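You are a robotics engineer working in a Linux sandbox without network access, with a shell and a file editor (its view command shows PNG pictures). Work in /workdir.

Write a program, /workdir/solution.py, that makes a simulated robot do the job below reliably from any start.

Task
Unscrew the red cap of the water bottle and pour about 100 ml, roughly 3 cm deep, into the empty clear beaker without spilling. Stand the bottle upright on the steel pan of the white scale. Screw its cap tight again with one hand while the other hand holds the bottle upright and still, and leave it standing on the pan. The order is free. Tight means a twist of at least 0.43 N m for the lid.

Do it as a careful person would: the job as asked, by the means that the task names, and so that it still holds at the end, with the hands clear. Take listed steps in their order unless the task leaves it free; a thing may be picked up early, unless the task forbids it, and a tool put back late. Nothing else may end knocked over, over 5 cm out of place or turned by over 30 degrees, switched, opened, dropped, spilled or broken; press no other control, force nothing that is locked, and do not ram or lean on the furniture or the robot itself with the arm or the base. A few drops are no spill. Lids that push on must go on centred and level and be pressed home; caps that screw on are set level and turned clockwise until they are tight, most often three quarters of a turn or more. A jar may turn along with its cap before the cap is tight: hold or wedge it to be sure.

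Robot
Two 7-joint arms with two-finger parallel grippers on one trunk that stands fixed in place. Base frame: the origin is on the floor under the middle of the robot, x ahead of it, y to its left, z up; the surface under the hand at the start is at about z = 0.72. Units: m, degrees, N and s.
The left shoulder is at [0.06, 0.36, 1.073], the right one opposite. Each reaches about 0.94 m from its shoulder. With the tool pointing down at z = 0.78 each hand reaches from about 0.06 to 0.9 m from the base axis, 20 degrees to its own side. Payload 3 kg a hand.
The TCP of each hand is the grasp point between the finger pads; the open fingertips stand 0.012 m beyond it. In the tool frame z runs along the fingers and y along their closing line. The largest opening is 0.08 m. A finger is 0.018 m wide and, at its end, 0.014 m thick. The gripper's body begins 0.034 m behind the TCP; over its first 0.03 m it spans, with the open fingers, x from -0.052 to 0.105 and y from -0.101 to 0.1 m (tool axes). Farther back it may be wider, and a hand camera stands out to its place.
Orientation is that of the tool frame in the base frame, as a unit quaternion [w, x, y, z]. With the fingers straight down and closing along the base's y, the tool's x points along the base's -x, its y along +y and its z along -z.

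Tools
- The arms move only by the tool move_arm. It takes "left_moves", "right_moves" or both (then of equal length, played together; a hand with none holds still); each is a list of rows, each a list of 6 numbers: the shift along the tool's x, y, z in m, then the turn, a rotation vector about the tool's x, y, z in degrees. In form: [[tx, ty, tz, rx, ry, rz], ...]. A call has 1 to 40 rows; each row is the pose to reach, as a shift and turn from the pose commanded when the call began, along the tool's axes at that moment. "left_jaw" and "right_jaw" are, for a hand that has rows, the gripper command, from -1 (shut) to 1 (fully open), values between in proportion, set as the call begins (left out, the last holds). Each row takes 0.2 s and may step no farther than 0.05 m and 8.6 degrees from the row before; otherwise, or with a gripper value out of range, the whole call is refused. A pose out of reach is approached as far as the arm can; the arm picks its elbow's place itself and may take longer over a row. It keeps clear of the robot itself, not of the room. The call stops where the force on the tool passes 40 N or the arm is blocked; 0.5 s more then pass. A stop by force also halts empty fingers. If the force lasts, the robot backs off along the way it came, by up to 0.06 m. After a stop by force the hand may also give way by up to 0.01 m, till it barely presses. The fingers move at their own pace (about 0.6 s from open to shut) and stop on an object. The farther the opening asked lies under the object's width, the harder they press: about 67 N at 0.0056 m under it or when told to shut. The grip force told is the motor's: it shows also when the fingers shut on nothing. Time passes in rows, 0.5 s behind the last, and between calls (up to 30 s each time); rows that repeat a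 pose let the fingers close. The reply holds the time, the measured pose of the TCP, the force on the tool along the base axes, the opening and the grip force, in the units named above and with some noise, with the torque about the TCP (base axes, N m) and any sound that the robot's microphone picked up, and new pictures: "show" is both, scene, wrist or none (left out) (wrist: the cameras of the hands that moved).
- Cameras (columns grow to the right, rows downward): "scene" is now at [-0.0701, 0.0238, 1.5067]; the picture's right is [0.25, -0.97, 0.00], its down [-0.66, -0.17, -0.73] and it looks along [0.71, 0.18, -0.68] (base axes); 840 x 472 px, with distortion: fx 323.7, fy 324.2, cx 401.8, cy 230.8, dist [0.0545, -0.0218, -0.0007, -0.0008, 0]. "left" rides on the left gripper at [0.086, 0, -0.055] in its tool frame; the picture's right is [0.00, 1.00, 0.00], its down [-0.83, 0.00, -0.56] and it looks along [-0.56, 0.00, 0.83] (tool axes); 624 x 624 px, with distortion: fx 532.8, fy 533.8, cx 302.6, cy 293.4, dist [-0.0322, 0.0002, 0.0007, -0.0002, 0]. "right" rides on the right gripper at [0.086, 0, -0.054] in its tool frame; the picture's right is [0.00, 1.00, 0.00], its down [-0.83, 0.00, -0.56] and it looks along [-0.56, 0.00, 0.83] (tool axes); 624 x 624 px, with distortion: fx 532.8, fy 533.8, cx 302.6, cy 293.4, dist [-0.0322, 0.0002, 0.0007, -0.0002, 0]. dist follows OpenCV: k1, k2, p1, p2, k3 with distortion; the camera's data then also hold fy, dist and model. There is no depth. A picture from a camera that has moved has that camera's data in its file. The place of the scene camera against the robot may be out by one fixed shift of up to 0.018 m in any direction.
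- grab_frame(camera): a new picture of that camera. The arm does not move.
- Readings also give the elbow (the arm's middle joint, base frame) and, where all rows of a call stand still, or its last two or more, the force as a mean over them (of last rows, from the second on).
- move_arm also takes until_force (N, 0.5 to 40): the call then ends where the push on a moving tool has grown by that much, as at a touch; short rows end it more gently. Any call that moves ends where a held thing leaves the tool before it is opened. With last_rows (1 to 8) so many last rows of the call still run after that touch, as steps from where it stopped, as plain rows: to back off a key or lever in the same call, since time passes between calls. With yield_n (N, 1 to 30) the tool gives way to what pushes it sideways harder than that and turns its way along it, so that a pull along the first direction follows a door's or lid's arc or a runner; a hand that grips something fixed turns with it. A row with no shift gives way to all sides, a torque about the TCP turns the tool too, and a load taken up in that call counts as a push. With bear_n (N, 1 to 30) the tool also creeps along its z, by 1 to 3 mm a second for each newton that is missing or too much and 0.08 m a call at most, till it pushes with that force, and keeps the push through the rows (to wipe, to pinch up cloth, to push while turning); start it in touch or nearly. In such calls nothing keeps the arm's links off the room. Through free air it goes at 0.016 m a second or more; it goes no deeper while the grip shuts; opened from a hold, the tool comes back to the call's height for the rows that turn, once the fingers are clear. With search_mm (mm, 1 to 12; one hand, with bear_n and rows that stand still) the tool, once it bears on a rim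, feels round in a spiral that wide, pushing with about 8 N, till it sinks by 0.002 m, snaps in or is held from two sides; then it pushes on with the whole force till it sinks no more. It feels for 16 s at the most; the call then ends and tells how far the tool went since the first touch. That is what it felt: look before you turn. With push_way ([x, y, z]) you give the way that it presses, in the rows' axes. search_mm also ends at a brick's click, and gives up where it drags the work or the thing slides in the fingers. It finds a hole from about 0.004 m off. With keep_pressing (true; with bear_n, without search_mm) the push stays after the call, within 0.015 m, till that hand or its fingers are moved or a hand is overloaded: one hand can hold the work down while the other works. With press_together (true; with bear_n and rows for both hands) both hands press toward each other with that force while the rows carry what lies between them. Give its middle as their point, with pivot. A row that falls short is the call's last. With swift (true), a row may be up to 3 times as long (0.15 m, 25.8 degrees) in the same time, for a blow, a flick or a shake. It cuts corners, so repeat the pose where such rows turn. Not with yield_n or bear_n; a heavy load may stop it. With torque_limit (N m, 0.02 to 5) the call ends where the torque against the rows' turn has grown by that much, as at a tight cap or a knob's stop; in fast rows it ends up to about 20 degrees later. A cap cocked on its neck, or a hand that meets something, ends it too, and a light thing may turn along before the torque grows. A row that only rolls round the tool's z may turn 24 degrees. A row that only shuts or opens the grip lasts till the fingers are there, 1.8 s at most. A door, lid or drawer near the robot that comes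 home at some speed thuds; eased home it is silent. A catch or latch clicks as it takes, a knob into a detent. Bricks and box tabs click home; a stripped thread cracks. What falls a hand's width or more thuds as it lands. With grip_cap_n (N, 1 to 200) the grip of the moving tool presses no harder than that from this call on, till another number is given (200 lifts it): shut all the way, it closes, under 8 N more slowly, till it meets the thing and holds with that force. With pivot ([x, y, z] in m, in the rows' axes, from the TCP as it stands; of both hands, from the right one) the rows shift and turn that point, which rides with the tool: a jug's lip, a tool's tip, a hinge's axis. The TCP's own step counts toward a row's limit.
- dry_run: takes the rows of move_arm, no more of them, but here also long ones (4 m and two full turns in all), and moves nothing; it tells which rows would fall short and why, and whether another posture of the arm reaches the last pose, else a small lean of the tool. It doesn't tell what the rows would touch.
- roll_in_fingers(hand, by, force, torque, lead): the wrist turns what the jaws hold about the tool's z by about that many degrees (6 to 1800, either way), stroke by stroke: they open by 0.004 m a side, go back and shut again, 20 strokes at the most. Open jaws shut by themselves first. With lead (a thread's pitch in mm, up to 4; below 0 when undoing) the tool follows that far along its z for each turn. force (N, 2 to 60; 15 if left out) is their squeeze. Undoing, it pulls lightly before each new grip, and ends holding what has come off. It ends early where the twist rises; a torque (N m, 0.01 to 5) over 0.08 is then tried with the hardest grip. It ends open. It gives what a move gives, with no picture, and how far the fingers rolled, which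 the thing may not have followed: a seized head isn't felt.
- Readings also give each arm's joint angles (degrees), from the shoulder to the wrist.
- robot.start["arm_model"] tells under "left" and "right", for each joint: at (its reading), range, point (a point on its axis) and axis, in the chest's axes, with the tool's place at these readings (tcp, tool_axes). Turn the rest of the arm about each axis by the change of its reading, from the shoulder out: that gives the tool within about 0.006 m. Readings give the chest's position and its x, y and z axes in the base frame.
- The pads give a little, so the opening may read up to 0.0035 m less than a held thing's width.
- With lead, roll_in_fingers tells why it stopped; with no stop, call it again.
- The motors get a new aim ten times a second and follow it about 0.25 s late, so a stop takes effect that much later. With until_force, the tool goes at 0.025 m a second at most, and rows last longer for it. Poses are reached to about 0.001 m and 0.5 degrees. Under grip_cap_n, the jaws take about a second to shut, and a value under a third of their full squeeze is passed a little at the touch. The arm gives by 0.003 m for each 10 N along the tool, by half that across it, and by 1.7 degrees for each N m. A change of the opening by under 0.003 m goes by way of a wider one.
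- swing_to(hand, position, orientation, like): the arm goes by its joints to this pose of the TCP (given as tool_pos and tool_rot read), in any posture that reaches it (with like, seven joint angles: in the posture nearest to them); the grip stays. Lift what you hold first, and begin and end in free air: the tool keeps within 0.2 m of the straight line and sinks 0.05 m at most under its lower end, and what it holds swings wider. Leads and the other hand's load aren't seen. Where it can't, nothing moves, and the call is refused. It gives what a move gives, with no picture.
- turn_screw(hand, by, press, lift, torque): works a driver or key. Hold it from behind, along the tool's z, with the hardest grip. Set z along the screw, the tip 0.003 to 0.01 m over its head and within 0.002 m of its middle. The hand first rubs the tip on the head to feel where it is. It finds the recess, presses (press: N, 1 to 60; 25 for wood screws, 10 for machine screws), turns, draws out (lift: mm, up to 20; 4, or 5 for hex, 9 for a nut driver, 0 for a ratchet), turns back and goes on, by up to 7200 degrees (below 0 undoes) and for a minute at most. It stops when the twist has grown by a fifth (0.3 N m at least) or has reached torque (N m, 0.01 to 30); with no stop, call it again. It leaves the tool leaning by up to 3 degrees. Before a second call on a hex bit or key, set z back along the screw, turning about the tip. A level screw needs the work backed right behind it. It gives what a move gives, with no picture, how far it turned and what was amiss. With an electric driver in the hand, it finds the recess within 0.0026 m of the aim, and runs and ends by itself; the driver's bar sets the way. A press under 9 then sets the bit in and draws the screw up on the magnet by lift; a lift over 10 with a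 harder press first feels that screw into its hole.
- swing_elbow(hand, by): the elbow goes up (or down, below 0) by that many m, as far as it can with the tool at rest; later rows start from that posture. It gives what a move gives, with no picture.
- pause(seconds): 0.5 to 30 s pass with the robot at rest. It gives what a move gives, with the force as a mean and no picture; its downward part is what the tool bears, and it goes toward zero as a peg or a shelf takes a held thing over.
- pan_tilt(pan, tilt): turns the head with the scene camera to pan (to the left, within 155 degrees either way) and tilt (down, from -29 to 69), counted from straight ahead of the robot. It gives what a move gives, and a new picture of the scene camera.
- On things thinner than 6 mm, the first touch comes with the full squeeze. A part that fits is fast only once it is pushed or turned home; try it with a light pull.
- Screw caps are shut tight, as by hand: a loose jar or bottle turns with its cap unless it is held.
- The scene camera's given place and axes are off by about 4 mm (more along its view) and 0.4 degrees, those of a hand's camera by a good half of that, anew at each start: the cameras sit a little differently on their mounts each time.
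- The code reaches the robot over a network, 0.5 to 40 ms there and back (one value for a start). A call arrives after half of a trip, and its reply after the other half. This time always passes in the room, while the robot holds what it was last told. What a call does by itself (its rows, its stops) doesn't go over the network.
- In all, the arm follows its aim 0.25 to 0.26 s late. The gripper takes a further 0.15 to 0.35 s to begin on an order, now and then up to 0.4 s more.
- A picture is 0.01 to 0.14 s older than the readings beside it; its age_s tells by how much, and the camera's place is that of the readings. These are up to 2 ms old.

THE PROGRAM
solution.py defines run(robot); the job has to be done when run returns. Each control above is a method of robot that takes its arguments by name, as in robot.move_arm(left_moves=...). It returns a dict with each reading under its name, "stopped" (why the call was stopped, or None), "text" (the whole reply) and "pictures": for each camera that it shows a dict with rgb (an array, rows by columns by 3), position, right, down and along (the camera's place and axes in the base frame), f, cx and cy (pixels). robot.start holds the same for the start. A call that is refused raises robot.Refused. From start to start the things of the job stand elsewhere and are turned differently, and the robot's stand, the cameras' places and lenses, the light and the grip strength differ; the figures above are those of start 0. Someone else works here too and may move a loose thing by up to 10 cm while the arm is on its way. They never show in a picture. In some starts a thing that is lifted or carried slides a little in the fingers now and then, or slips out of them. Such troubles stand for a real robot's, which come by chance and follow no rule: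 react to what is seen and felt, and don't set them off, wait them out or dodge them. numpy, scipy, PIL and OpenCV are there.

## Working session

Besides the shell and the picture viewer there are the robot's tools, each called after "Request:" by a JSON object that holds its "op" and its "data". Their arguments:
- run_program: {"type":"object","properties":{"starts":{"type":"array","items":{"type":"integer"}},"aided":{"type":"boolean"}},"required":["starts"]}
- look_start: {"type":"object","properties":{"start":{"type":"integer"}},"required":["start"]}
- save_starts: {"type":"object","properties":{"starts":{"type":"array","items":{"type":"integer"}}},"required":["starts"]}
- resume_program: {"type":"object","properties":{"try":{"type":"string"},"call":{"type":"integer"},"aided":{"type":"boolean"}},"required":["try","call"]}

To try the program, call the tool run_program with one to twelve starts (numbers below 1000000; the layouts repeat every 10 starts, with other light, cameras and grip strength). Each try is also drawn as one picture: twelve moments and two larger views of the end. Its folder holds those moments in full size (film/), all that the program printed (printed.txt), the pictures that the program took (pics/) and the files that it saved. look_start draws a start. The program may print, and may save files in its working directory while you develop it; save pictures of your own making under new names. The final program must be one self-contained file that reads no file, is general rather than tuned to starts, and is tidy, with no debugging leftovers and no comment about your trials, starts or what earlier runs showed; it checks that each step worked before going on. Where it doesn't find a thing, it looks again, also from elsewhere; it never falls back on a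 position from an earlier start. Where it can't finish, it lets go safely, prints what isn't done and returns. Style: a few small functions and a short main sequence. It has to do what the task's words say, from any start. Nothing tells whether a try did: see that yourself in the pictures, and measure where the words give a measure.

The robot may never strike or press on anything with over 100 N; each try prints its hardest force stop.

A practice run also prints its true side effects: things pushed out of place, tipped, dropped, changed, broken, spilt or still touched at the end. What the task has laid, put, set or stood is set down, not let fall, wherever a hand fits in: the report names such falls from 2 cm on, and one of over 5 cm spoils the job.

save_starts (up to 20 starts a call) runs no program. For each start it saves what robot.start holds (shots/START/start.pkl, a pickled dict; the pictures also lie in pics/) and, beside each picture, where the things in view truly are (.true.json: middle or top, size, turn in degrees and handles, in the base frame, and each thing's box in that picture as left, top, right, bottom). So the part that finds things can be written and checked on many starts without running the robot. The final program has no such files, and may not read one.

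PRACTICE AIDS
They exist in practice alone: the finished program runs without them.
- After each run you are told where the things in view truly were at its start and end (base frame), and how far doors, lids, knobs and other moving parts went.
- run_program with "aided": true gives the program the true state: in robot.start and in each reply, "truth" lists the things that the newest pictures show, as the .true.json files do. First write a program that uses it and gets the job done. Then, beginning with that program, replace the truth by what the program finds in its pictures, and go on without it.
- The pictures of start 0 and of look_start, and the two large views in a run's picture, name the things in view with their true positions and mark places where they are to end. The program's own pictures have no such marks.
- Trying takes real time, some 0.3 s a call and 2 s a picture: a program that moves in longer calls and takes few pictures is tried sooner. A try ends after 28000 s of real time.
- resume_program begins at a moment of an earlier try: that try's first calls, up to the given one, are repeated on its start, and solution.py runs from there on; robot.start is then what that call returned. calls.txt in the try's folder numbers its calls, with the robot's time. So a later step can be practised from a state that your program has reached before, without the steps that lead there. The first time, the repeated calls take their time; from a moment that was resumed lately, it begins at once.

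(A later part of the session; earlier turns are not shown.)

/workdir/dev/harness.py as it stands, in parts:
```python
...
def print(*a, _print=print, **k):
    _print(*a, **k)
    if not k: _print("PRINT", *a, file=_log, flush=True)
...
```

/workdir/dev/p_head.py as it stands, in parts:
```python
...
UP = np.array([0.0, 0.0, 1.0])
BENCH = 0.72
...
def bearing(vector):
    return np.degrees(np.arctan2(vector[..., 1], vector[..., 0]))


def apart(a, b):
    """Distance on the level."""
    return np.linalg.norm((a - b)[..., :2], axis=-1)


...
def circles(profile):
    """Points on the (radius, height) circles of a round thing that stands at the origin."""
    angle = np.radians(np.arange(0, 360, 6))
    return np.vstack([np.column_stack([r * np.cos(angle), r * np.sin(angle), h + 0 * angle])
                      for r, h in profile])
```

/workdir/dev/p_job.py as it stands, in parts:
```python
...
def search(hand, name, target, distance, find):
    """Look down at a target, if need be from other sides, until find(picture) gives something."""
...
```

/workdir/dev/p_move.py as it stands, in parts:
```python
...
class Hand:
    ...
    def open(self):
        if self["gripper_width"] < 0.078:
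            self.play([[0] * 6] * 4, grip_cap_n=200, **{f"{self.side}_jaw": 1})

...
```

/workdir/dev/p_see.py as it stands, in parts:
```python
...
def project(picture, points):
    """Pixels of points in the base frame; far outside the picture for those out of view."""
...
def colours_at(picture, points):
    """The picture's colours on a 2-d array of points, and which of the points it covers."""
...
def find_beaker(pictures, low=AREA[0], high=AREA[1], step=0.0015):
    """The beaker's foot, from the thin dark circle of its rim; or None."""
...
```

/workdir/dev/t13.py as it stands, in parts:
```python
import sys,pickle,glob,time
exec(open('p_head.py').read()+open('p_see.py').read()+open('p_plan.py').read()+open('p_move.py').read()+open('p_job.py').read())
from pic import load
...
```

Request:
{"op": "run_program", "data": {"starts": [96,97,98,99,100,101,102,103,104,105,106,107], "aided": false}}

```text
start 96: the program ran to its end; ended at 312 s after 105 calls; force stops 0; side effects: none; picture: runs/048_start96/film.png
truly, at the start (base frame, m): deionised water bottle middle [0.393, 0.248, 0.841], turned 61.0 degrees; lab beaker middle [0.585, -0.036, 0.767], turned -169.0 degrees; top of the scale pan top [0.547, -0.27, 0.76], turned -90.0 degrees; lid middle [0.393, 0.248, 0.955], turned 61.0 degrees; circuit board middle [0.671, -0.06, 0.784], turned -90.0 degrees; circuit board middle [0.711, -0.06, 0.784], turned -90.0 degrees; scale pan middle [0.547, -0.27, 0.757], slid to 0.0002 (shut 0.0, open 0.004); circuit board middle [0.751, -0.06, 0.784], turned -90.0 degrees
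truly, at the end (base frame, m): deionised water bottle middle [0.546, -0.267, 0.881], turned -5.0 degrees; lab beaker middle [0.585, -0.036, 0.767], turned -169.0 degrees; top of the scale pan top [0.547, -0.27, 0.76], turned -90.0 degrees; lid middle [0.546, -0.267, 0.995], turned -104.0 degrees; scale tare button middle [0.437, -0.322, 0.759], slid to -0.0 (shut 0.0, open 0.004); relay pocket tray middle [0.511, -0.53, 0.726], turned -90.0 degrees; relay middle [0.547, -0.468, 0.738], turned -90.0 degrees; relay middle [0.547, -0.592, 0.738], turned -90.0 degrees
truly, parts that move: scale pan slides from 0 (shut) to 4 (open) mm: 0.2 at the start, 0.2 to 0.5 on the way, 0.5 at the end; scale tare button slides from 0 (shut) to 4 (open) mm: -0 at the start, -0 to -0 on the way, -0 at the end
Done, with 89 ml poured by weight.

start 97: the program ran to its end; ended at 314 s after 102 calls; force stops 0; side effects: none; picture: runs/048_start97/film.png
truly, at the start (base frame, m): deionised water bottle middle [0.549, 0.3, 0.841], turned 138.0 degrees; lab beaker middle [0.544, -0.001, 0.767], turned -172.0 degrees; top of the scale pan top [0.686, -0.294, 0.76], turned -175.0 degrees; lid middle [0.549, 0.3, 0.955], turned 138.0 degrees; scale tare button middle [0.624, -0.189, 0.759], slid to -0.0 (shut 0.0, open 0.004)
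truly, at the end (base frame, m): deionised water bottle middle [0.682, -0.297, 0.881], turned 72.0 degrees; lab beaker middle [0.544, -0.001, 0.767], turned -172.0 degrees; top of the scale pan top [0.686, -0.294, 0.76], turned -175.0 degrees; lid middle [0.682, -0.297, 0.995], turned -24.0 degrees
truly, parts that move: scale tare button slides from 0 (shut) to 4 (open) mm: -0 at the start, -0 to -0 on the way, -0 at the end; scale pan slides from 0 (shut) to 4 (open) mm: 0.2 at the start, 0.2 to 0.5 on the way, 0.5 at the end
Done, with 90 ml poured by weight.

start 98: the program ran to its end; ended at 320 s after 105 calls; force stops 0; side effects: none; picture: runs/048_start98/film.png
truly, at the start (base frame, m): deionised water bottle middle [0.572, 0.213, 0.841], turned 67.0 degrees; lab beaker middle [0.839, 0.059, 0.767], turned -147.0 degrees; top of the scale pan top [0.784, -0.19, 0.76], turned -108.0 degrees; lid middle [0.572, 0.213, 0.955], turned 66.0 degrees; scale tare button middle [0.664, -0.205, 0.759], slid to -0.0 (shut 0.0, open 0.004)
truly, at the end (base frame, m): deionised water bottle middle [0.785, -0.192, 0.881], turned 45.0 degrees; lab beaker middle [0.839, 0.059, 0.767], turned -147.0 degrees; top of the scale pan top [0.784, -0.19, 0.76], turned -108.0 degrees
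truly, parts that move: scale tare button slides from 0 (shut) to 4 (open) mm: -0 at the start, -0 to -0 on the way, -0 at the end; scale pan slides from 0 (shut) to 4 (open) mm: 0.2 at the start, 0.2 to 0.5 on the way, 0.5 at the end
Done, with 91 ml poured by weight.

start 99: the program ran to its end; ended at 363 s after 116 calls; force stops 0; side effects: none; picture: runs/048_start99/film.png
truly, at the start (base frame, m): deionised water bottle middle [0.715, 0.212, 0.841], turned -115.0 degrees; lab beaker middle [0.413, 0.118, 0.767], turned -10.0 degrees; top of the scale pan top [0.527, -0.192, 0.76], turned -68.0 degrees; lid middle [0.715, 0.212, 0.955], turned -115.0 degrees; circuit board middle [0.683, 0.04, 0.784], turned -90.0 degrees; circuit board middle [0.643, 0.04, 0.784], turned -90.0 degrees; circuit board middle [0.723, 0.04, 0.784], turned -90.0 degrees; relay middle [0.73, -0.168, 0.737], turned -90.0 degrees; scale pan middle [0.527, -0.192, 0.757], slid to 0.0002 (shut 0.0, open 0.004); circuit board middle [0.728, -0.22, 0.73], turned -90.0 degrees; board rack middle [0.688, 0.04, 0.745], turned -90.0 degrees; counting scale middle [0.499, -0.203, 0.738], turned -68.0 degrees
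truly, at the end (base frame, m): deionised water bottle middle [0.525, -0.19, 0.881], turned -160.0 degrees; lab beaker middle [0.413, 0.118, 0.767], turned -10.0 degrees; top of the scale pan top [0.527, -0.192, 0.76], turned -68.0 degrees; lid middle [0.525, -0.19, 0.995], turned 100.0 degrees; relay middle [0.519, -0.492, 0.738], turned -90.0 degrees; relay pocket tray middle [0.483, -0.43, 0.726], turned -90.0 degrees; relay middle [0.498, -0.737, 0.769], turned -90.0 degrees; scale tare button middle [0.445, -0.282, 0.759], slid to -0.0 (shut 0.0, open 0.004); relay middle [0.519, -0.368, 0.738], turned -90.0 degrees
truly, parts that move: scale pan slides from 0 (shut) to 4 (open) mm: 0.2 at the start, 0.2 to 0.5 on the way, 0.5 at the end; scale tare button slides from 0 (shut) to 4 (open) mm: -0 at the start, -0 to -0 on the way, -0 at the end
Done, with 103 ml poured by weight.

start 100: the program ran to its end; ended at 364 s after 116 calls; force stops 0; side effects: none; picture: runs/048_start100/film.png
truly, at the start (base frame, m): deionised water bottle middle [0.548, 0.213, 0.841], turned 55.0 degrees; lab beaker middle [0.543, 0.015, 0.767], turned 141.0 degrees; top of the scale pan top [0.489, -0.196, 0.76], turned 95.0 degrees; lid middle [0.548, 0.213, 0.955], turned 55.0 degrees; scale tare button middle [0.594, -0.134, 0.759], slid to -0.0 (shut 0.0, open 0.004); circuit board middle [0.747, 0.04, 0.784], turned -90.0 degrees; circuit board middle [0.787, 0.04, 0.784], turned -90.0 degrees; scale pan middle [0.489, -0.196, 0.757], slid to 0.0002 (shut 0.0, open 0.004); circuit board middle [0.827, 0.04, 0.784], turned -90.0 degrees; counting scale middle [0.519, -0.193, 0.738], turned 95.0 degrees; stock bin middle [0.715, 0.455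, 0.782], turned -90.0 degrees; relay middle [0.69, 0.429, 0.739], turned -92.0 degrees; relay middle [0.834, -0.168, 0.737], turned -90.0 degrees; board rack middle [0.792, 0.04, 0.745], turned -90.0 degrees; relay middle [0.685, 0.483, 0.739], turned -100.0 degrees
truly, at the end (base frame, m): deionised water bottle middle [0.491, -0.195, 0.881], turned -9.0 degrees; lab beaker middle [0.543, 0.015, 0.767], turned 141.0 degrees; top of the scale pan top [0.489, -0.196, 0.76], turned 95.0 degrees; lid middle [0.491, -0.195, 0.995], turned -99.0 degrees
truly, parts that move: scale tare button slides from 0 (shut) to 4 (open) mm: -0 at the start, -0 to -0 on the way, -0 at the end; scale pan slides from 0 (shut) to 4 (open) mm: 0.2 at the start, 0.2 to 0.5 on the way, 0.5 at the end
Done, with 108 ml poured by weight.

start 101: the program ran to its end; ended at 286 s after 92 calls; force stops 0; side effects: none; picture: runs/048_start101/film.png
truly, at the start (base frame, m): deionised water bottle middle [0.452, 0.107, 0.841], turned 133.0 degrees; lab beaker middle [0.628, 0.016, 0.767], turned -100.0 degrees; top of the scale pan top [0.54, -0.258, 0.76], turned -175.0 degrees; lid middle [0.452, 0.107, 0.955], turned 133.0 degrees; scale pan middle [0.54, -0.258, 0.757], slid to 0.0002 (shut 0.0, open 0.004)
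truly, at the end (base frame, m): deionised water bottle middle [0.536, -0.262, 0.881], turned 90.0 degrees; lab beaker middle [0.628, 0.016, 0.767], turned -100.0 degrees; top of the scale pan top [0.54, -0.258, 0.76], turned -175.0 degrees; lid middle [0.536, -0.262, 0.995], turned 6.0 degrees
truly, parts that move: scale pan slides from 0 (shut) to 4 (open) mm: 0.2 at the start, 0.2 to 0.5 on the way, 0.5 at the end; loader magazine door turns from 0 (shut) to 90 (open) degrees: 0 at the start, 0 to 0 on the way, 0 at the end; scale tare button slides from 0 (shut) to 4 (open) mm: -0 at the start, -0 to -0 on the way, -0 at the end
Done, with 98 ml poured by weight.

start 102: the program ran to its end; ended at 339 s after 113 calls; force stops 0; side effects: none; picture: runs/048_start102/film.png
truly, at the start (base frame, m): deionised water bottle middle [0.572, 0.374, 0.841], turned -101.0 degrees; lab beaker middle [0.788, 0.154, 0.767], turned -15.0 degrees; top of the scale pan top [0.693, -0.005, 0.76], turned -79.0 degrees; lid middle [0.572, 0.374, 0.955], turned -101.0 degrees; scale tare button middle [0.595, -0.077, 0.759], slid to -0.0 (shut 0.0, open 0.004)
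truly, at the end (base frame, m): deionised water bottle middle [0.687, -0.006, 0.881], turned -144.0 degrees; lab beaker middle [0.788, 0.154, 0.767], turned -15.0 degrees; top of the scale pan top [0.693, -0.005, 0.76], turned -79.0 degrees
truly, parts that move: scale tare button slides from 0 (shut) to 4 (open) mm: -0 at the start, -0 to -0 on the way, -0 at the end; scale pan slides from 0 (shut) to 4 (open) mm: 0.2 at the start, 0.2 to 0.5 on the way, 0.5 at the end
Done, with 101 ml poured by weight.

start 103: the program ran to its end; ended at 323 s after 106 calls; force stops 0; side effects: none; picture: runs/048_start103/film.png
truly, at the start (base frame, m): deionised water bottle middle [0.519, 0.338, 0.841], turned 43.0 degrees; lab beaker middle [0.555, 0.148, 0.767], turned 173.0 degrees; top of the scale pan top [0.701, -0.061, 0.76], turned 111.0 degrees; lid middle [0.519, 0.338, 0.955], turned 43.0 degrees
truly, at the end (base frame, m): deionised water bottle middle [0.7, -0.065, 0.881], turned 4.0 degrees; lab beaker middle [0.555, 0.148, 0.767], turned 173.0 degrees; top of the scale pan top [0.701, -0.061, 0.76], turned 111.0 degrees
truly, parts that move: scale pan slides from 0 (shut) to 4 (open) mm: 0.2 at the start, 0.2 to 0.5 on the way, 0.5 at the end; scale tare button slides from 0 (shut) to 4 (open) mm: -0 at the start, -0 to -0 on the way, -0 at the end
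Done, with 91 ml poured by weight.

start 104: the program ran to its end; ended at 312 s after 96 calls; force stops 0; side effects: none; picture: runs/048_start104/film.png
truly, at the start (base frame, m): deionised water bottle middle [0.484, 0.151, 0.841], turned -57.0 degrees; lab beaker middle [0.447, -0.051, 0.767], turned 105.0 degrees; top of the scale pan top [0.602, -0.196, 0.76], turned 86.0 degrees; lid middle [0.484, 0.151, 0.955], turned -57.0 degrees; scale pan middle [0.602, -0.196, 0.757], slid to 0.0002 (shut 0.0, open 0.004); scale tare button middle [0.715, -0.152, 0.759], slid to -0.0 (shut 0.0, open 0.004); counting scale middle [0.632, -0.198, 0.738], turned 86.0 degrees; stock bin middle [0.665, 0.455, 0.782], turned -90.0 degrees; relay middle [0.64, 0.429, 0.739], turned -92.0 degrees; relay middle [0.661, -0.398, 0.738], turned -90.0 degrees; relay middle [0.635, 0.483, 0.739], turned -100.0 degrees; circuit board middle [0.785, 0.01, 0.784], turned -90.0 degrees; relay middle [0.72, 0.427, 0.739], turned -76.0 degrees; relay middle [0.872, -0.198, 0.737], turned -90.0 degrees; circuit board middle [0.825, 0.01, 0.784], turned -90.0 degrees
truly, at the end (base frame, m): deionised water bottle middle [0.601, -0.197, 0.881], turned -83.0 degrees; lab beaker middle [0.447, -0.051, 0.767], turned 105.0 degrees; top of the scale pan top [0.602, -0.196, 0.76], turned 86.0 degrees; lid middle [0.601, -0.197, 0.995], turned -175.0 degrees
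truly, parts that move: scale pan slides from 0 (shut) to 4 (open) mm: 0.2 at the start, 0.2 to 0.5 on the way, 0.5 at the end; scale tare button slides from 0 (shut) to 4 (open) mm: -0 at the start, -0 to -0 on the way, -0 at the end
Done, with 97 ml poured by weight.

start 105: the program ran to its end; ended at 280 s after 92 calls; force stops 0; side effects: none; picture: runs/048_start105/film.png
truly, at the start (base frame, m): deionised water bottle middle [0.484, -0.032, 0.841], turned -39.0 degrees; lab beaker middle [0.664, 0.086, 0.767], turned -102.0 degrees; top of the scale pan top [0.601, -0.223, 0.76], turned 4.0 degrees; lid middle [0.484, -0.032, 0.955], turned -39.0 degrees; scale pan middle [0.601, -0.223, 0.757], slid to 0.0002 (shut 0.0, open 0.004)
truly, at the end (base frame, m): deionised water bottle middle [0.602, -0.228, 0.881], turned -59.0 degrees; lab beaker middle [0.664, 0.086, 0.767], turned -103.0 degrees; top of the scale pan top [0.601, -0.223, 0.76], turned 4.0 degrees; lid middle [0.602, -0.228, 0.995], turned -152.0 degrees
truly, parts that move: scale pan slides from 0 (shut) to 4 (open) mm: 0.2 at the start, 0.2 to 0.5 on the way, 0.5 at the end; scale tare button slides from 0 (shut) to 4 (open) mm: -0 at the start, -0 to -0 on the way, -0 at the end
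Done, with 93 ml poured by weight.

start 106: the program ran to its end; ended at 318 s after 109 calls; force stops 0; side effects: none; picture: runs/048_start106/film.png
truly, at the start (base frame, m): deionised water bottle middle [0.393, 0.248, 0.841], turned 61.0 degrees; lab beaker middle [0.585, -0.036, 0.767], turned -169.0 degrees; top of the scale pan top [0.547, -0.27, 0.76], turned -90.0 degrees; lid middle [0.393, 0.248, 0.955], turned 61.0 degrees; circuit board middle [0.671, -0.06, 0.784], turned -90.0 degrees; circuit board middle [0.711, -0.06, 0.784], turned -90.0 degrees; circuit board middle [0.751, -0.06, 0.784], turned -90.0 degrees; scale pan middle [0.547, -0.27, 0.757], slid to 0.0002 (shut 0.0, open 0.004); board rack middle [0.716, -0.06, 0.745], turned -90.0 degrees; stock bin middle [0.715, 0.355, 0.782], turned -90.0 degrees; relay middle [0.69, 0.329, 0.739], turned -92.0 degrees; relay middle [0.685, 0.383, 0.739], turned -100.0 degrees; counting scale middle [0.517, -0.27, 0.738], turned -90.0 degrees; relay middle [0.758, -0.268, 0.737], turned -90.0 degrees; scale tare button middle [0.437, -0.322, 0.759], slid to -0.0 (shut 0.0, open 0.004)
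truly, at the end (base frame, m): deionised water bottle middle [0.548, -0.264, 0.881], turned -12.0 degrees; lab beaker middle [0.585, -0.036, 0.767], turned -169.0 degrees; top of the scale pan top [0.547, -0.27, 0.76], turned -90.0 degrees; lid middle [0.548, -0.264, 0.995], turned -104.0 degrees; scale tare button middle [0.437, -0.322, 0.759], slid to -0.0 (shut 0.0, open 0.004); relay pocket tray middle [0.511, -0.53, 0.726], turned -90.0 degrees; relay middle [0.547, -0.468, 0.738], turned -90.0 degrees; relay middle [0.547, -0.592, 0.738], turned -90.0 degrees
truly, parts that move: scale pan slides from 0 (shut) to 4 (open) mm: 0.2 at the start, 0.2 to 0.5 on the way, 0.5 at the end; scale tare button slides from 0 (shut) to 4 (open) mm: -0 at the start, -0 to -0 on the way, -0 at the end
Done, with 97 ml poured by weight.

start 107: the program ran to its end; ended at 315 s after 102 calls; force stops 0; side effects: none; picture: runs/048_start107/film.png
truly, at the start (base frame, m): deionised water bottle middle [0.549, 0.3, 0.841], turned 138.0 degrees; lab beaker middle [0.544, -0.001, 0.767], turned -172.0 degrees; top of the scale pan top [0.686, -0.294, 0.76], turned -175.0 degrees; lid middle [0.549, 0.3, 0.955], turned 138.0 degrees; stock bin middle [0.715, 0.455, 0.782], turned -90.0 degrees; relay middle [0.69, 0.429, 0.739], turned -92.0 degrees; relay middle [0.685, 0.483, 0.739], turned -100.0 degrees; scale tare button middle [0.624, -0.189, 0.759], slid to -0.0 (shut 0.0, open 0.004); circuit board middle [0.835, -0.04, 0.784], turned -90.0 degrees; relay middle [0.77, 0.427, 0.739], turned -76.0 degrees; circuit board middle [0.875, -0.04, 0.784], turned -90.0 degrees; relay middle [0.765, 0.481, 0.739], turned -84.0 degrees; scale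 pan middle [0.686, -0.294, 0.757], slid to 0.0002 (shut 0.0, open 0.004); counting scale middle [0.683, -0.264, 0.738], turned -175.0 degrees; circuit board middle [0.915, -0.04, 0.784], turned -90.0 degrees
truly, at the end (base frame, m): deionised water bottle middle [0.682, -0.295, 0.881], turned 71.0 degrees; lab beaker middle [0.544, -0.001, 0.767], turned -172.0 degrees; top of the scale pan top [0.686, -0.294, 0.76], turned -175.0 degrees; lid middle [0.682, -0.295, 0.995], turned -25.0 degrees
truly, parts that move: scale tare button slides from 0 (shut) to 4 (open) mm: -0 at the start, -0 to -0 on the way, -0 at the end; scale pan slides from 0 (shut) to 4 (open) mm: 0.2 at the start, 0.2 to 0.5 on the way, 0.5 at the end
Done, with 90 ml poured by weight.
```

```bash
cd /workdir && ls runs/048_start96 runs/048_start96/film runs/048_start96/pics && cat runs/048_start96/pics/$(ls runs/048_start96/pics | grep json | tail -1) && sed -n 10,30p runs/047_start85/calls.txt | cut -c1-260; for d in runs/048_*; do echo $d $(cat $d/printed.txt); done
```

```text
runs/048_start96:
calls.txt
film
film.png
pics
printed.txt
solution.py

runs/048_start96/film:
00_0s.png
01_24s.png
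02_37s.png
03_54s.png
04_69s.png
05_85s.png
06_117s.png
07_156s.png
08_186s.png
09_220s.png
10_270s.png
11_312s.png

runs/048_start96/pics:
000_left.json
000_left.png
000_right.json
000_right.png
000_scene.json
000_scene.png
002_left.json
002_left.png
005_right.json
005_right.png
007_left.json
007_left.png
010_right.json
010_right.png
014_left.json
014_left.png
017_left.json
017_left.png
034_left.json
034_left.png
038_right.json
038_right.png
040_right.json
040_right.png
061_right.json
061_right.png
065_right.json
065_right.png
067_right.json
067_right.png
069_right.json
069_right.png
077_right.json
077_right.png
090_right.json
090_right.png
092_right.json
092_right.png
096_right.json
096_right.png
098_right.json
098_right.png
114_right.json
114_right.png
116_right.json
116_right.png
118_right.json
118_right.png
130_right.json
130_right.png
131_right.json
131_right.png
{"position": [0.3313, -0.4516, 1.1915], "right": [-0.6526, 0.7577, -0.0004], "down": [0.5619, 0.4843, 0.6705], "along": [0.5082, 0.4374, -0.7418], "f": 532.8, "cx": 302.6, "cy": 293.4, "fy": 533.8, "dist": [-0.0322, 0.0002, 0.0007, -0.0002, 0], "model": "radial", "age_s": 0.045}10 28.0 s swing_to
11 29.6 s move_arm
12 29.6 s grab_frame
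13 32.4 s move_arm
14 37.3 s move_arm
15 37.4 s grab_frame
16 41.4 s move_arm
17 41.4 s grab_frame
18 42.6 s move_arm
19 46.6 s move_arm
20 52.0 s move_arm
21 53.9 s move_arm
22 56.7 s move_arm
23 60.1 s swing_to
24 66.7 s swing_to
25 68.2 s move_arm
26 68.2 s grab_frame
27 71.0 s move_arm
28 76.0 s move_arm
29 76.0 s grab_frame
30 80.0 s move_arm
runs/048_start100 Done, with 108 ml poured by weight.
runs/048_start101 Done, with 98 ml poured by weight.
runs/048_start102 Done, with 101 ml poured by weight.
runs/048_start103 Done, with 91 ml poured by weight.
runs/048_start104 Done, with 97 ml poured by weight.
runs/048_start105 Done, with 93 ml poured by weight.
runs/048_start106 Done, with 97 ml poured by weight.
runs/048_start107 Done, with 90 ml poured by weight.
runs/048_start96 Done, with 89 ml poured by weight.
runs/048_start97 Done, with 90 ml poured by weight.
runs/048_start98 Done, with 91 ml poured by weight.
runs/048_start99 Done, with 103 ml poured by weight.
```

View /workdir/runs/048_start96/film.png

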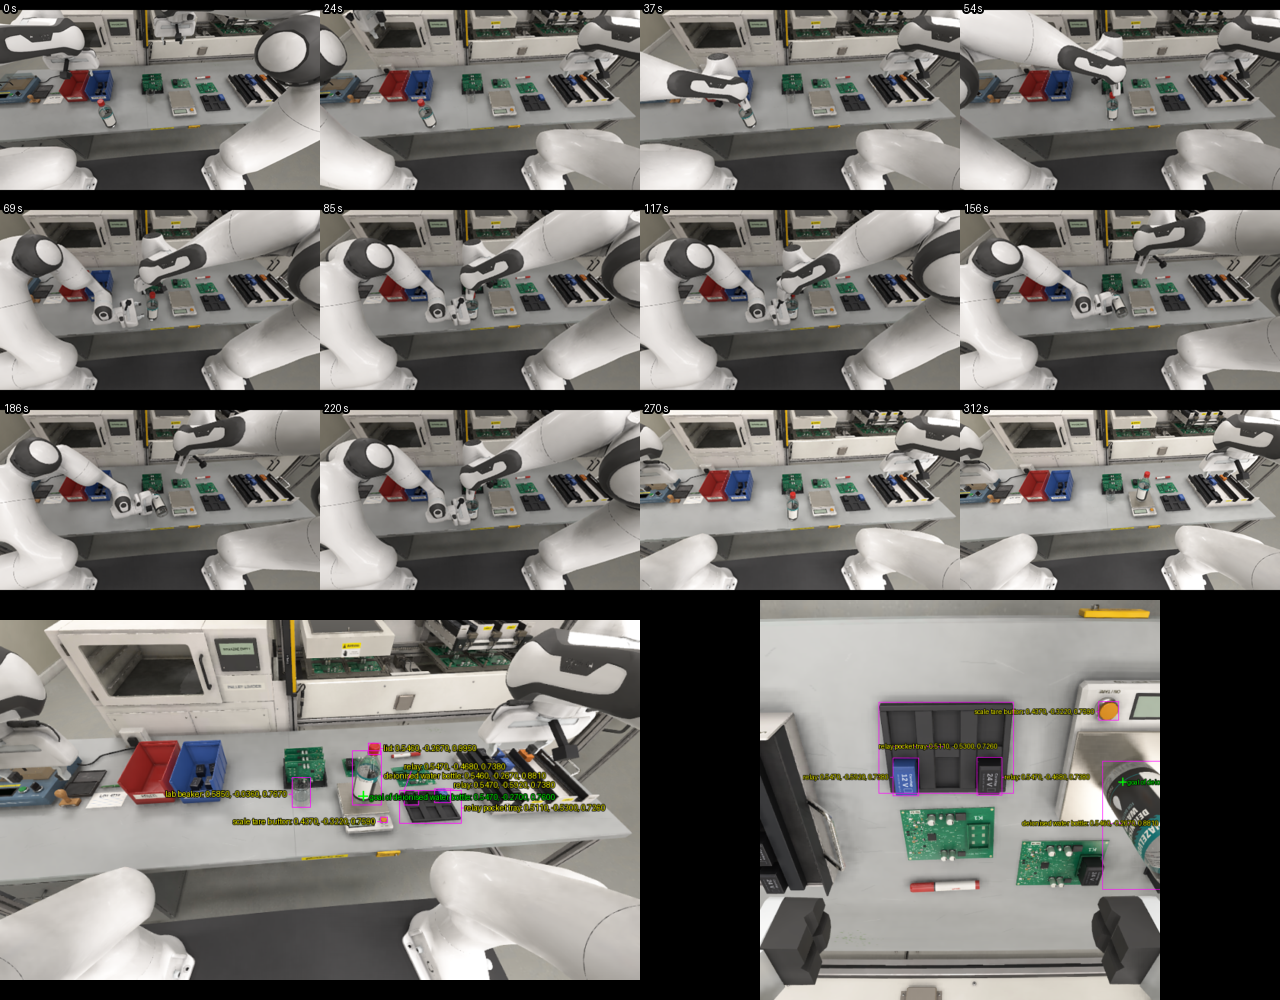

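```bash
cd /workdir/dev && cat > depth2.py <<'EOF'
exec(open('p_head.py').read()+open('p_see.py').read())
import sys,glob,json,re
B={6:(0.585,-0.036),7:(0.544,-0.001),8:(0.839,0.059),9:(0.413,0.118),0:(0.543,0.015),1:(0.628,0.016),2:(0.788,0.154),3:(0.555,0.148),4:(0.447,-0.051),5:(0.664,0.086)}
def load(f):
    p={k:(np.array(v) if isinstance(v,list) else v) for k,v in json.load(open(f)).items()}
    p['rgb']=cv2.imread(f[:-5]+'.png')[:,:,::-1].copy(); return p
ims=[]
for d in sys.argv[2:]:
    s=int(re.search(r'start(\d+)',d).group(1)); c=np.array([*B[s%10],BENCH])
    fs=sorted(glob.glob(d+'/pics/*_right.json')+glob.glob(d+'/pics/*_left.json'))[-9:]
    best=None
    for f in fs:
        p=load(f); u,v=project(p,c+0.047*UP)
        ray=c+0.03*UP-p['position']; el=np.degrees(np.arcsin(-ray[2]/np.linalg.norm(ray)))
        if ray@p['along']>0 and 45<u<579 and 60<v<560:
            sc=np.cos(np.radians(el))/np.linalg.norm(ray)
            if best is None or sc>best[0]: best=(sc,f,p,el)
    if best is None: print('none',d); continue
    sc,f,p,el=best
    b=find_beaker([p],c-0.06,c+0.06,0.001); b=c if b is None or apart(b,c)>0.012 else b
    ray=b+0.047*UP-p['position']; ray/=np.linalg.norm(ray)
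    side=np.cross(ray,UP); side/=np.linalg.norm(side); upv=np.cross(side,ray)
    W,H,px=280,360,0.00042
    x,y=np.meshgrid((np.arange(W)-W/2)*px,(H/2-np.arange(H))*px)
    ctr=b+0.047*UP
    im=colours_at(p,ctr+x[...,None]*side+y[...,None]*upv)[0]
    lo,hi=np.percentile(im,[8,99.5]); im=((im-lo)/(hi-lo)*255).clip(0,255).astype(np.uint8)
    def pix(q):
        r=q-p['position']; t=((ctr-p['position'])@ray)/(r@ray); w=p['position']+t*r-ctr
        return int(round(W/2+w@side/px)),int(round(H/2-w@upv/px))
    for h in range(0,6):
        for sg in(-1,1):
            a,e=[pix(b+sg*r*side+(0.002+h/100)*UP) for r in(.037,.042)]
            cv2.line(im,a,e,(255,0,0),1); cv2.putText(im,str(h),(e[0]+3 if e[0]>a[0] else e[0]-12,e[1]+4),0,.4,(255,0,0),1)
    ml=re.search(r'(\d+) ml',open(d+'/printed.txt').read()).group(1)
    cv2.putText(im,f"{s} {ml}ml {f.split('/')[-1][:3]} el{el:.0f}",(5,18),0,.5,(255,0,0),2); ims.append(im)
n=6
while len(ims)%n: ims.append(ims[0]*0)
m=np.vstack([np.hstack(ims[k:k+n]) for k in range(0,len(ims),n)])
cv2.imwrite(sys.argv[1],m[:,:,::-1])
EOF
python3 depth2.py /tmp/d48.png $(for s in $(seq 96 107); do echo ../runs/048_start$s; done)
python3 - <<'EOF'
import cv2,glob,numpy as np
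ims=[]
for s in range(96,108):
    f=sorted(glob.glob(f'/workdir/runs/048_start{s}/film/*.png'))[-1]
    im=cv2.imread(f); h,w=im.shape[:2]
    c=im[int(h*.2):int(h*.72),int(w*.28):int(w*.8)]
    c=cv2.resize(c,(560,int(560*c.shape[0]/c.shape[1])),interpolation=cv2.INTER_CUBIC)
    cv2.putText(c,str(s),(5,22),0,.8,(0,0,255),2); ims.append(c)
cv2.imwrite('/tmp/ends48.png',np.vstack([np.hstack(ims[k:k+3]) for k in range(0,12,3)]))
EOF
```

```text
(no output)
```

View /tmp/d48.png

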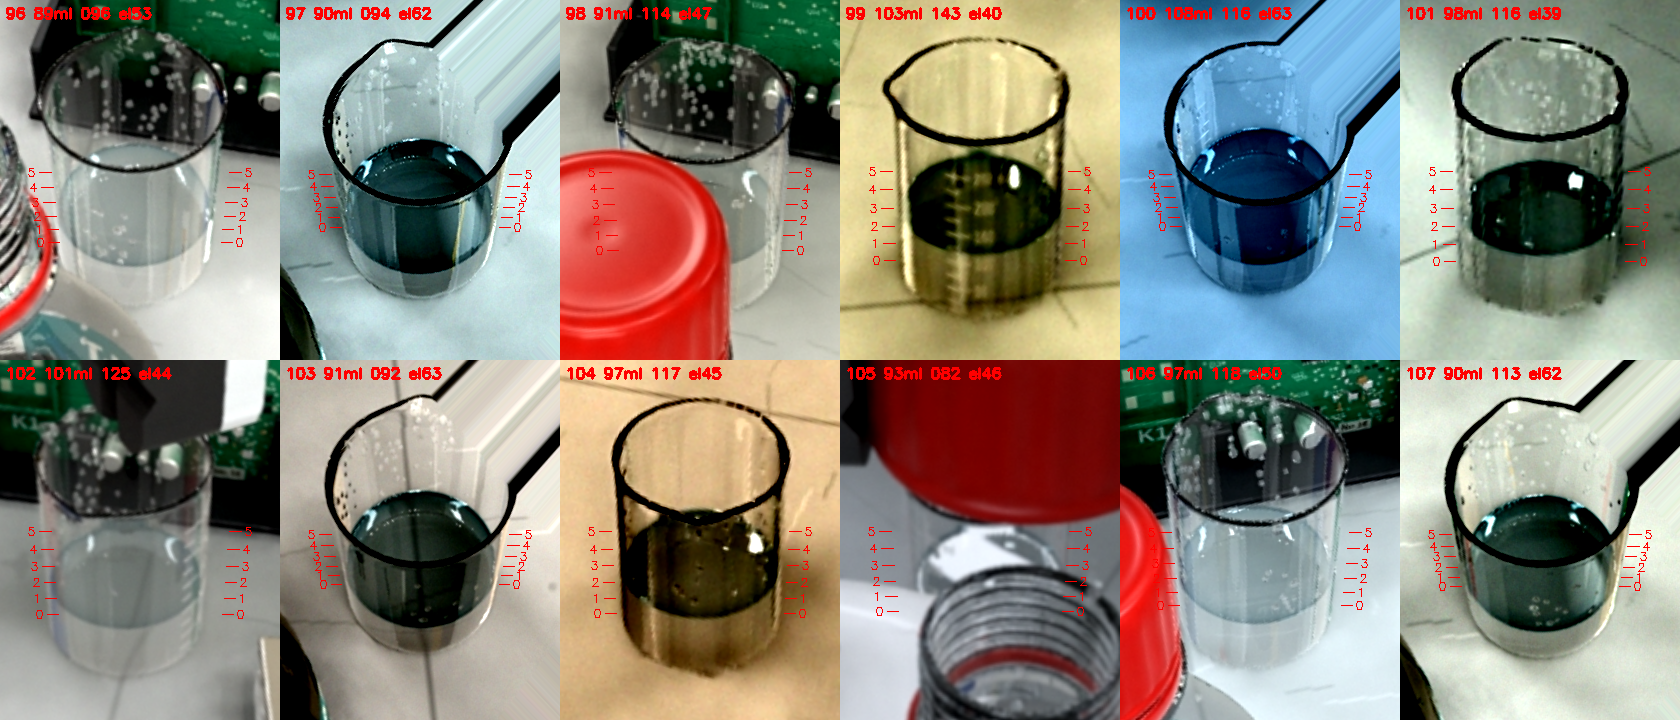

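View /tmp/ends48.png

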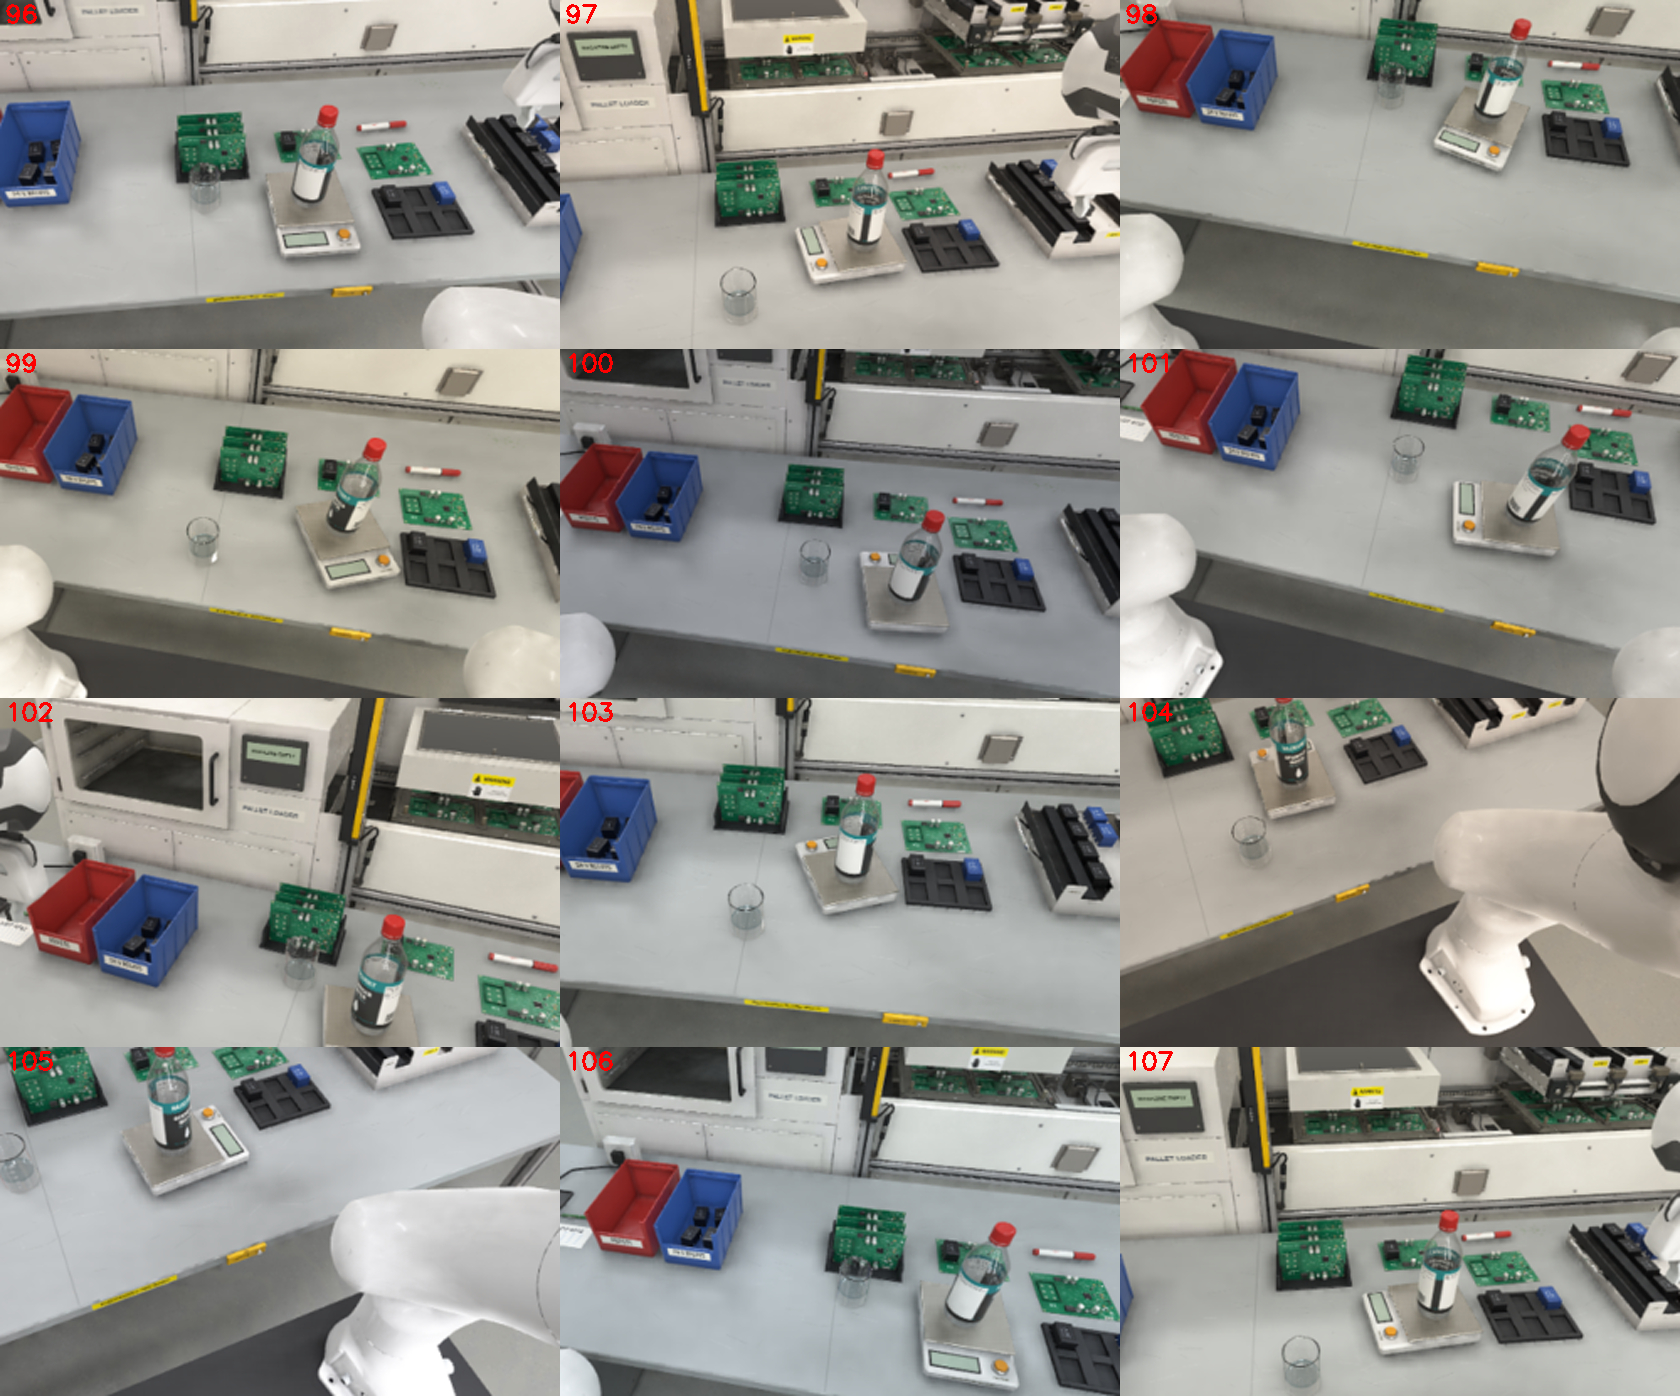

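```bash
cd /workdir/dev && cat > depth3.py <<'EOF'
exec(open('p_head.py').read()+open('p_see.py').read())
import sys,glob,json,re
B={6:(0.585,-0.036),7:(0.544,-0.001),8:(0.839,0.059),9:(0.413,0.118),0:(0.543,0.015),1:(0.628,0.016),2:(0.788,0.154),3:(0.555,0.148),4:(0.447,-0.051),5:(0.664,0.086)}
def load(f):
    p={k:(np.array(v) if isinstance(v,list) else v) for k,v in json.load(open(f)).items()}
    p['rgb']=cv2.imread(f[:-5]+'.png')[:,:,::-1].copy(); return p
tiles=[]
for d in sys.argv[2:]:
    s=int(re.search(r'start(\d+)',d).group(1)); c=np.array([*B[s%10],BENCH])
    fs=sorted(glob.glob(d+'/pics/*_right.json')+glob.glob(d+'/pics/*_left.json'))[-9:]
    res=[]
    for f in fs:
        p=load(f); u,v=project(p,c+0.047*UP)
        ray=c+0.03*UP-p['position']; el=np.degrees(np.arcsin(-ray[2]/np.linalg.norm(ray)))
        if not(ray@p['along']>0 and 30<u<594 and 50<v<570 and el<68): continue
        b=find_beaker([p],c-0.06,c+0.06,0.0007)
        if b is None or apart(b,c)>0.012: continue
        az=bearing(-ray)
        # near arc of the water's surface: darker inside than outside
        a=np.radians(az+np.linspace(-55,55,41)); hs=np.arange(0.008,0.06,0.0005)
        def ring(r): return b+np.stack([r*np.cos(a)[None]+0*hs[:,None],r*np.sin(a)[None]+0*hs[:,None],hs[:,None]+0*a[None]],-1)
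        ci,ok=colours_at(p,ring(0.0305)); co,ok2=colours_at(p,ring(0.0345))
        sc=np.median(np.log(co[...,0])-np.log(ci[...,0]),axis=1)*(ok&ok2).all(1)
        sc=ndimage.gaussian_filter1d(sc,1.5); k=sc.argmax()
        if 0.03<sc[k]<0.35 and 0<k<len(hs)-1: res.append((el,hs[k],sc[k],p,b,f))
    ml=re.search(r'(\d+) ml',open(d+'/printed.txt').read()).group(1)
    print(s,ml,'ml',[f"{100*(h-0.002):.1f}cm(el{el:.0f},{q:.2f})" for el,h,q,*_ in res])
    if res:
        el,h,q,p,b,f=min(res,key=lambda r:r[0])
        ray=b+0.047*UP-p['position']; ray/=np.linalg.norm(ray)
        side=np.cross(ray,UP); side/=np.linalg.norm(side); upv=np.cross(side,ray)
        W,H,px=205,280,0.00052; ctr=b+0.047*UP
        x,y=np.meshgrid((np.arange(W)-W/2)*px,(H/2-np.arange(H))*px)
        im=colours_at(p,ctr+x[...,None]*side+y[...,None]*upv)[0]
        lo,hi=np.percentile(im,[3,99.5]); im=((im-lo)/(hi-lo)*255).clip(0,255).astype(np.uint8)
        for q in (b+circles([(0.0325,h)]))[::3]:
            r=q-p['position']; t=((ctr-p['position'])@ray)/(r@ray); w=p['position']+t*r-ctr
            cv2.circle(im,(int(round(W/2+w@side/px)),int(round(H/2-w@upv/px))),1,(255,0,0),-1)
        cv2.putText(im,f"{s} {ml}ml {100*(h-0.002):.1f}cm",(3,16),0,.55,(255,0,0),2); tiles.append(im)
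n=8
while len(tiles)%n: tiles.append(tiles[0]*0)
cv2.imwrite(sys.argv[1],np.vstack([np.hstack(tiles[k:k+n]) for k in range(0,len(tiles),n)])[:,:,::-1])
EOF
python3 depth3.py /tmp/d3.png $(for s in $(seq 84 95); do echo ../runs/047_start$s; done) $(for s in $(seq 96 107); do echo ../runs/048_start$s; done)
```

```text
84 96 ml ['2.9cm(el52,0.20)', '2.9cm(el51,0.20)', '3.0cm(el45,0.16)', '3.0cm(el45,0.16)']
85 94 ml ['2.7cm(el38,0.18)', '2.7cm(el38,0.19)', '2.7cm(el38,0.19)']
86 105 ml ['3.1cm(el42,0.21)', '3.1cm(el42,0.20)', '3.1cm(el42,0.20)']
87 94 ml ['2.2cm(el62,0.26)', '2.2cm(el63,0.25)', '2.2cm(el63,0.25)']
88 97 ml ['3.3cm(el41,0.19)', '3.3cm(el41,0.18)', '3.3cm(el41,0.19)']
89 104 ml ['2.8cm(el40,0.17)', '2.8cm(el40,0.17)', '2.8cm(el40,0.16)']
90 94 ml ['2.7cm(el63,0.25)', '3.1cm(el42,0.21)', '2.7cm(el63,0.24)', '3.1cm(el42,0.21)', '1.9cm(el42,0.09)', '1.9cm(el42,0.08)']
91 106 ml ['3.3cm(el39,0.16)', '3.3cm(el39,0.16)', '3.3cm(el39,0.16)']
92 106 ml ['3.2cm(el43,0.21)']
93 114 ml ['2.7cm(el63,0.23)', '3.0cm(el45,0.19)', '2.6cm(el63,0.23)', '3.1cm(el45,0.19)', '3.1cm(el41,0.15)', '3.1cm(el41,0.15)']
94 92 ml ['2.8cm(el52,0.20)', '2.7cm(el52,0.21)', '2.9cm(el45,0.16)', '2.9cm(el45,0.16)']
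95 95 ml ['3.2cm(el38,0.13)', '3.1cm(el38,0.13)', '3.1cm(el38,0.13)']
96 89 ml ['2.7cm(el42,0.19)', '2.7cm(el42,0.19)', '2.7cm(el42,0.19)']
97 90 ml ['2.0cm(el63,0.24)', '2.0cm(el62,0.24)', '2.0cm(el62,0.25)']
98 91 ml ['3.0cm(el41,0.20)', '3.0cm(el41,0.20)', '3.0cm(el41,0.20)']
99 103 ml ['3.3cm(el40,0.16)', '3.2cm(el40,0.16)', '3.2cm(el40,0.16)']
100 108 ml ['3.3cm(el43,0.21)', '2.9cm(el63,0.31)', '3.3cm(el42,0.21)', '2.5cm(el42,0.05)', '2.5cm(el42,0.05)']
101 98 ml ['3.1cm(el39,0.19)', '3.1cm(el39,0.19)', '3.1cm(el39,0.19)']
102 101 ml ['2.8cm(el43,0.18)']
103 91 ml ['2.3cm(el63,0.28)', '2.9cm(el45,0.20)', '2.4cm(el63,0.28)', '2.9cm(el45,0.20)', '3.0cm(el41,0.16)', '3.0cm(el41,0.16)']
104 97 ml ['3.1cm(el52,0.21)', '3.2cm(el52,0.20)', '3.2cm(el45,0.17)', '3.2cm(el45,0.17)']
105 93 ml ['2.8cm(el38,0.13)', '2.9cm(el38,0.13)', '2.9cm(el38,0.13)']
106 97 ml ['2.9cm(el42,0.20)', '2.6cm(el56,0.24)', '2.9cm(el42,0.20)', '2.9cm(el42,0.20)']
107 90 ml ['2.2cm(el62,0.24)', '2.3cm(el62,0.24)', '2.1cm(el62,0.24)']
```

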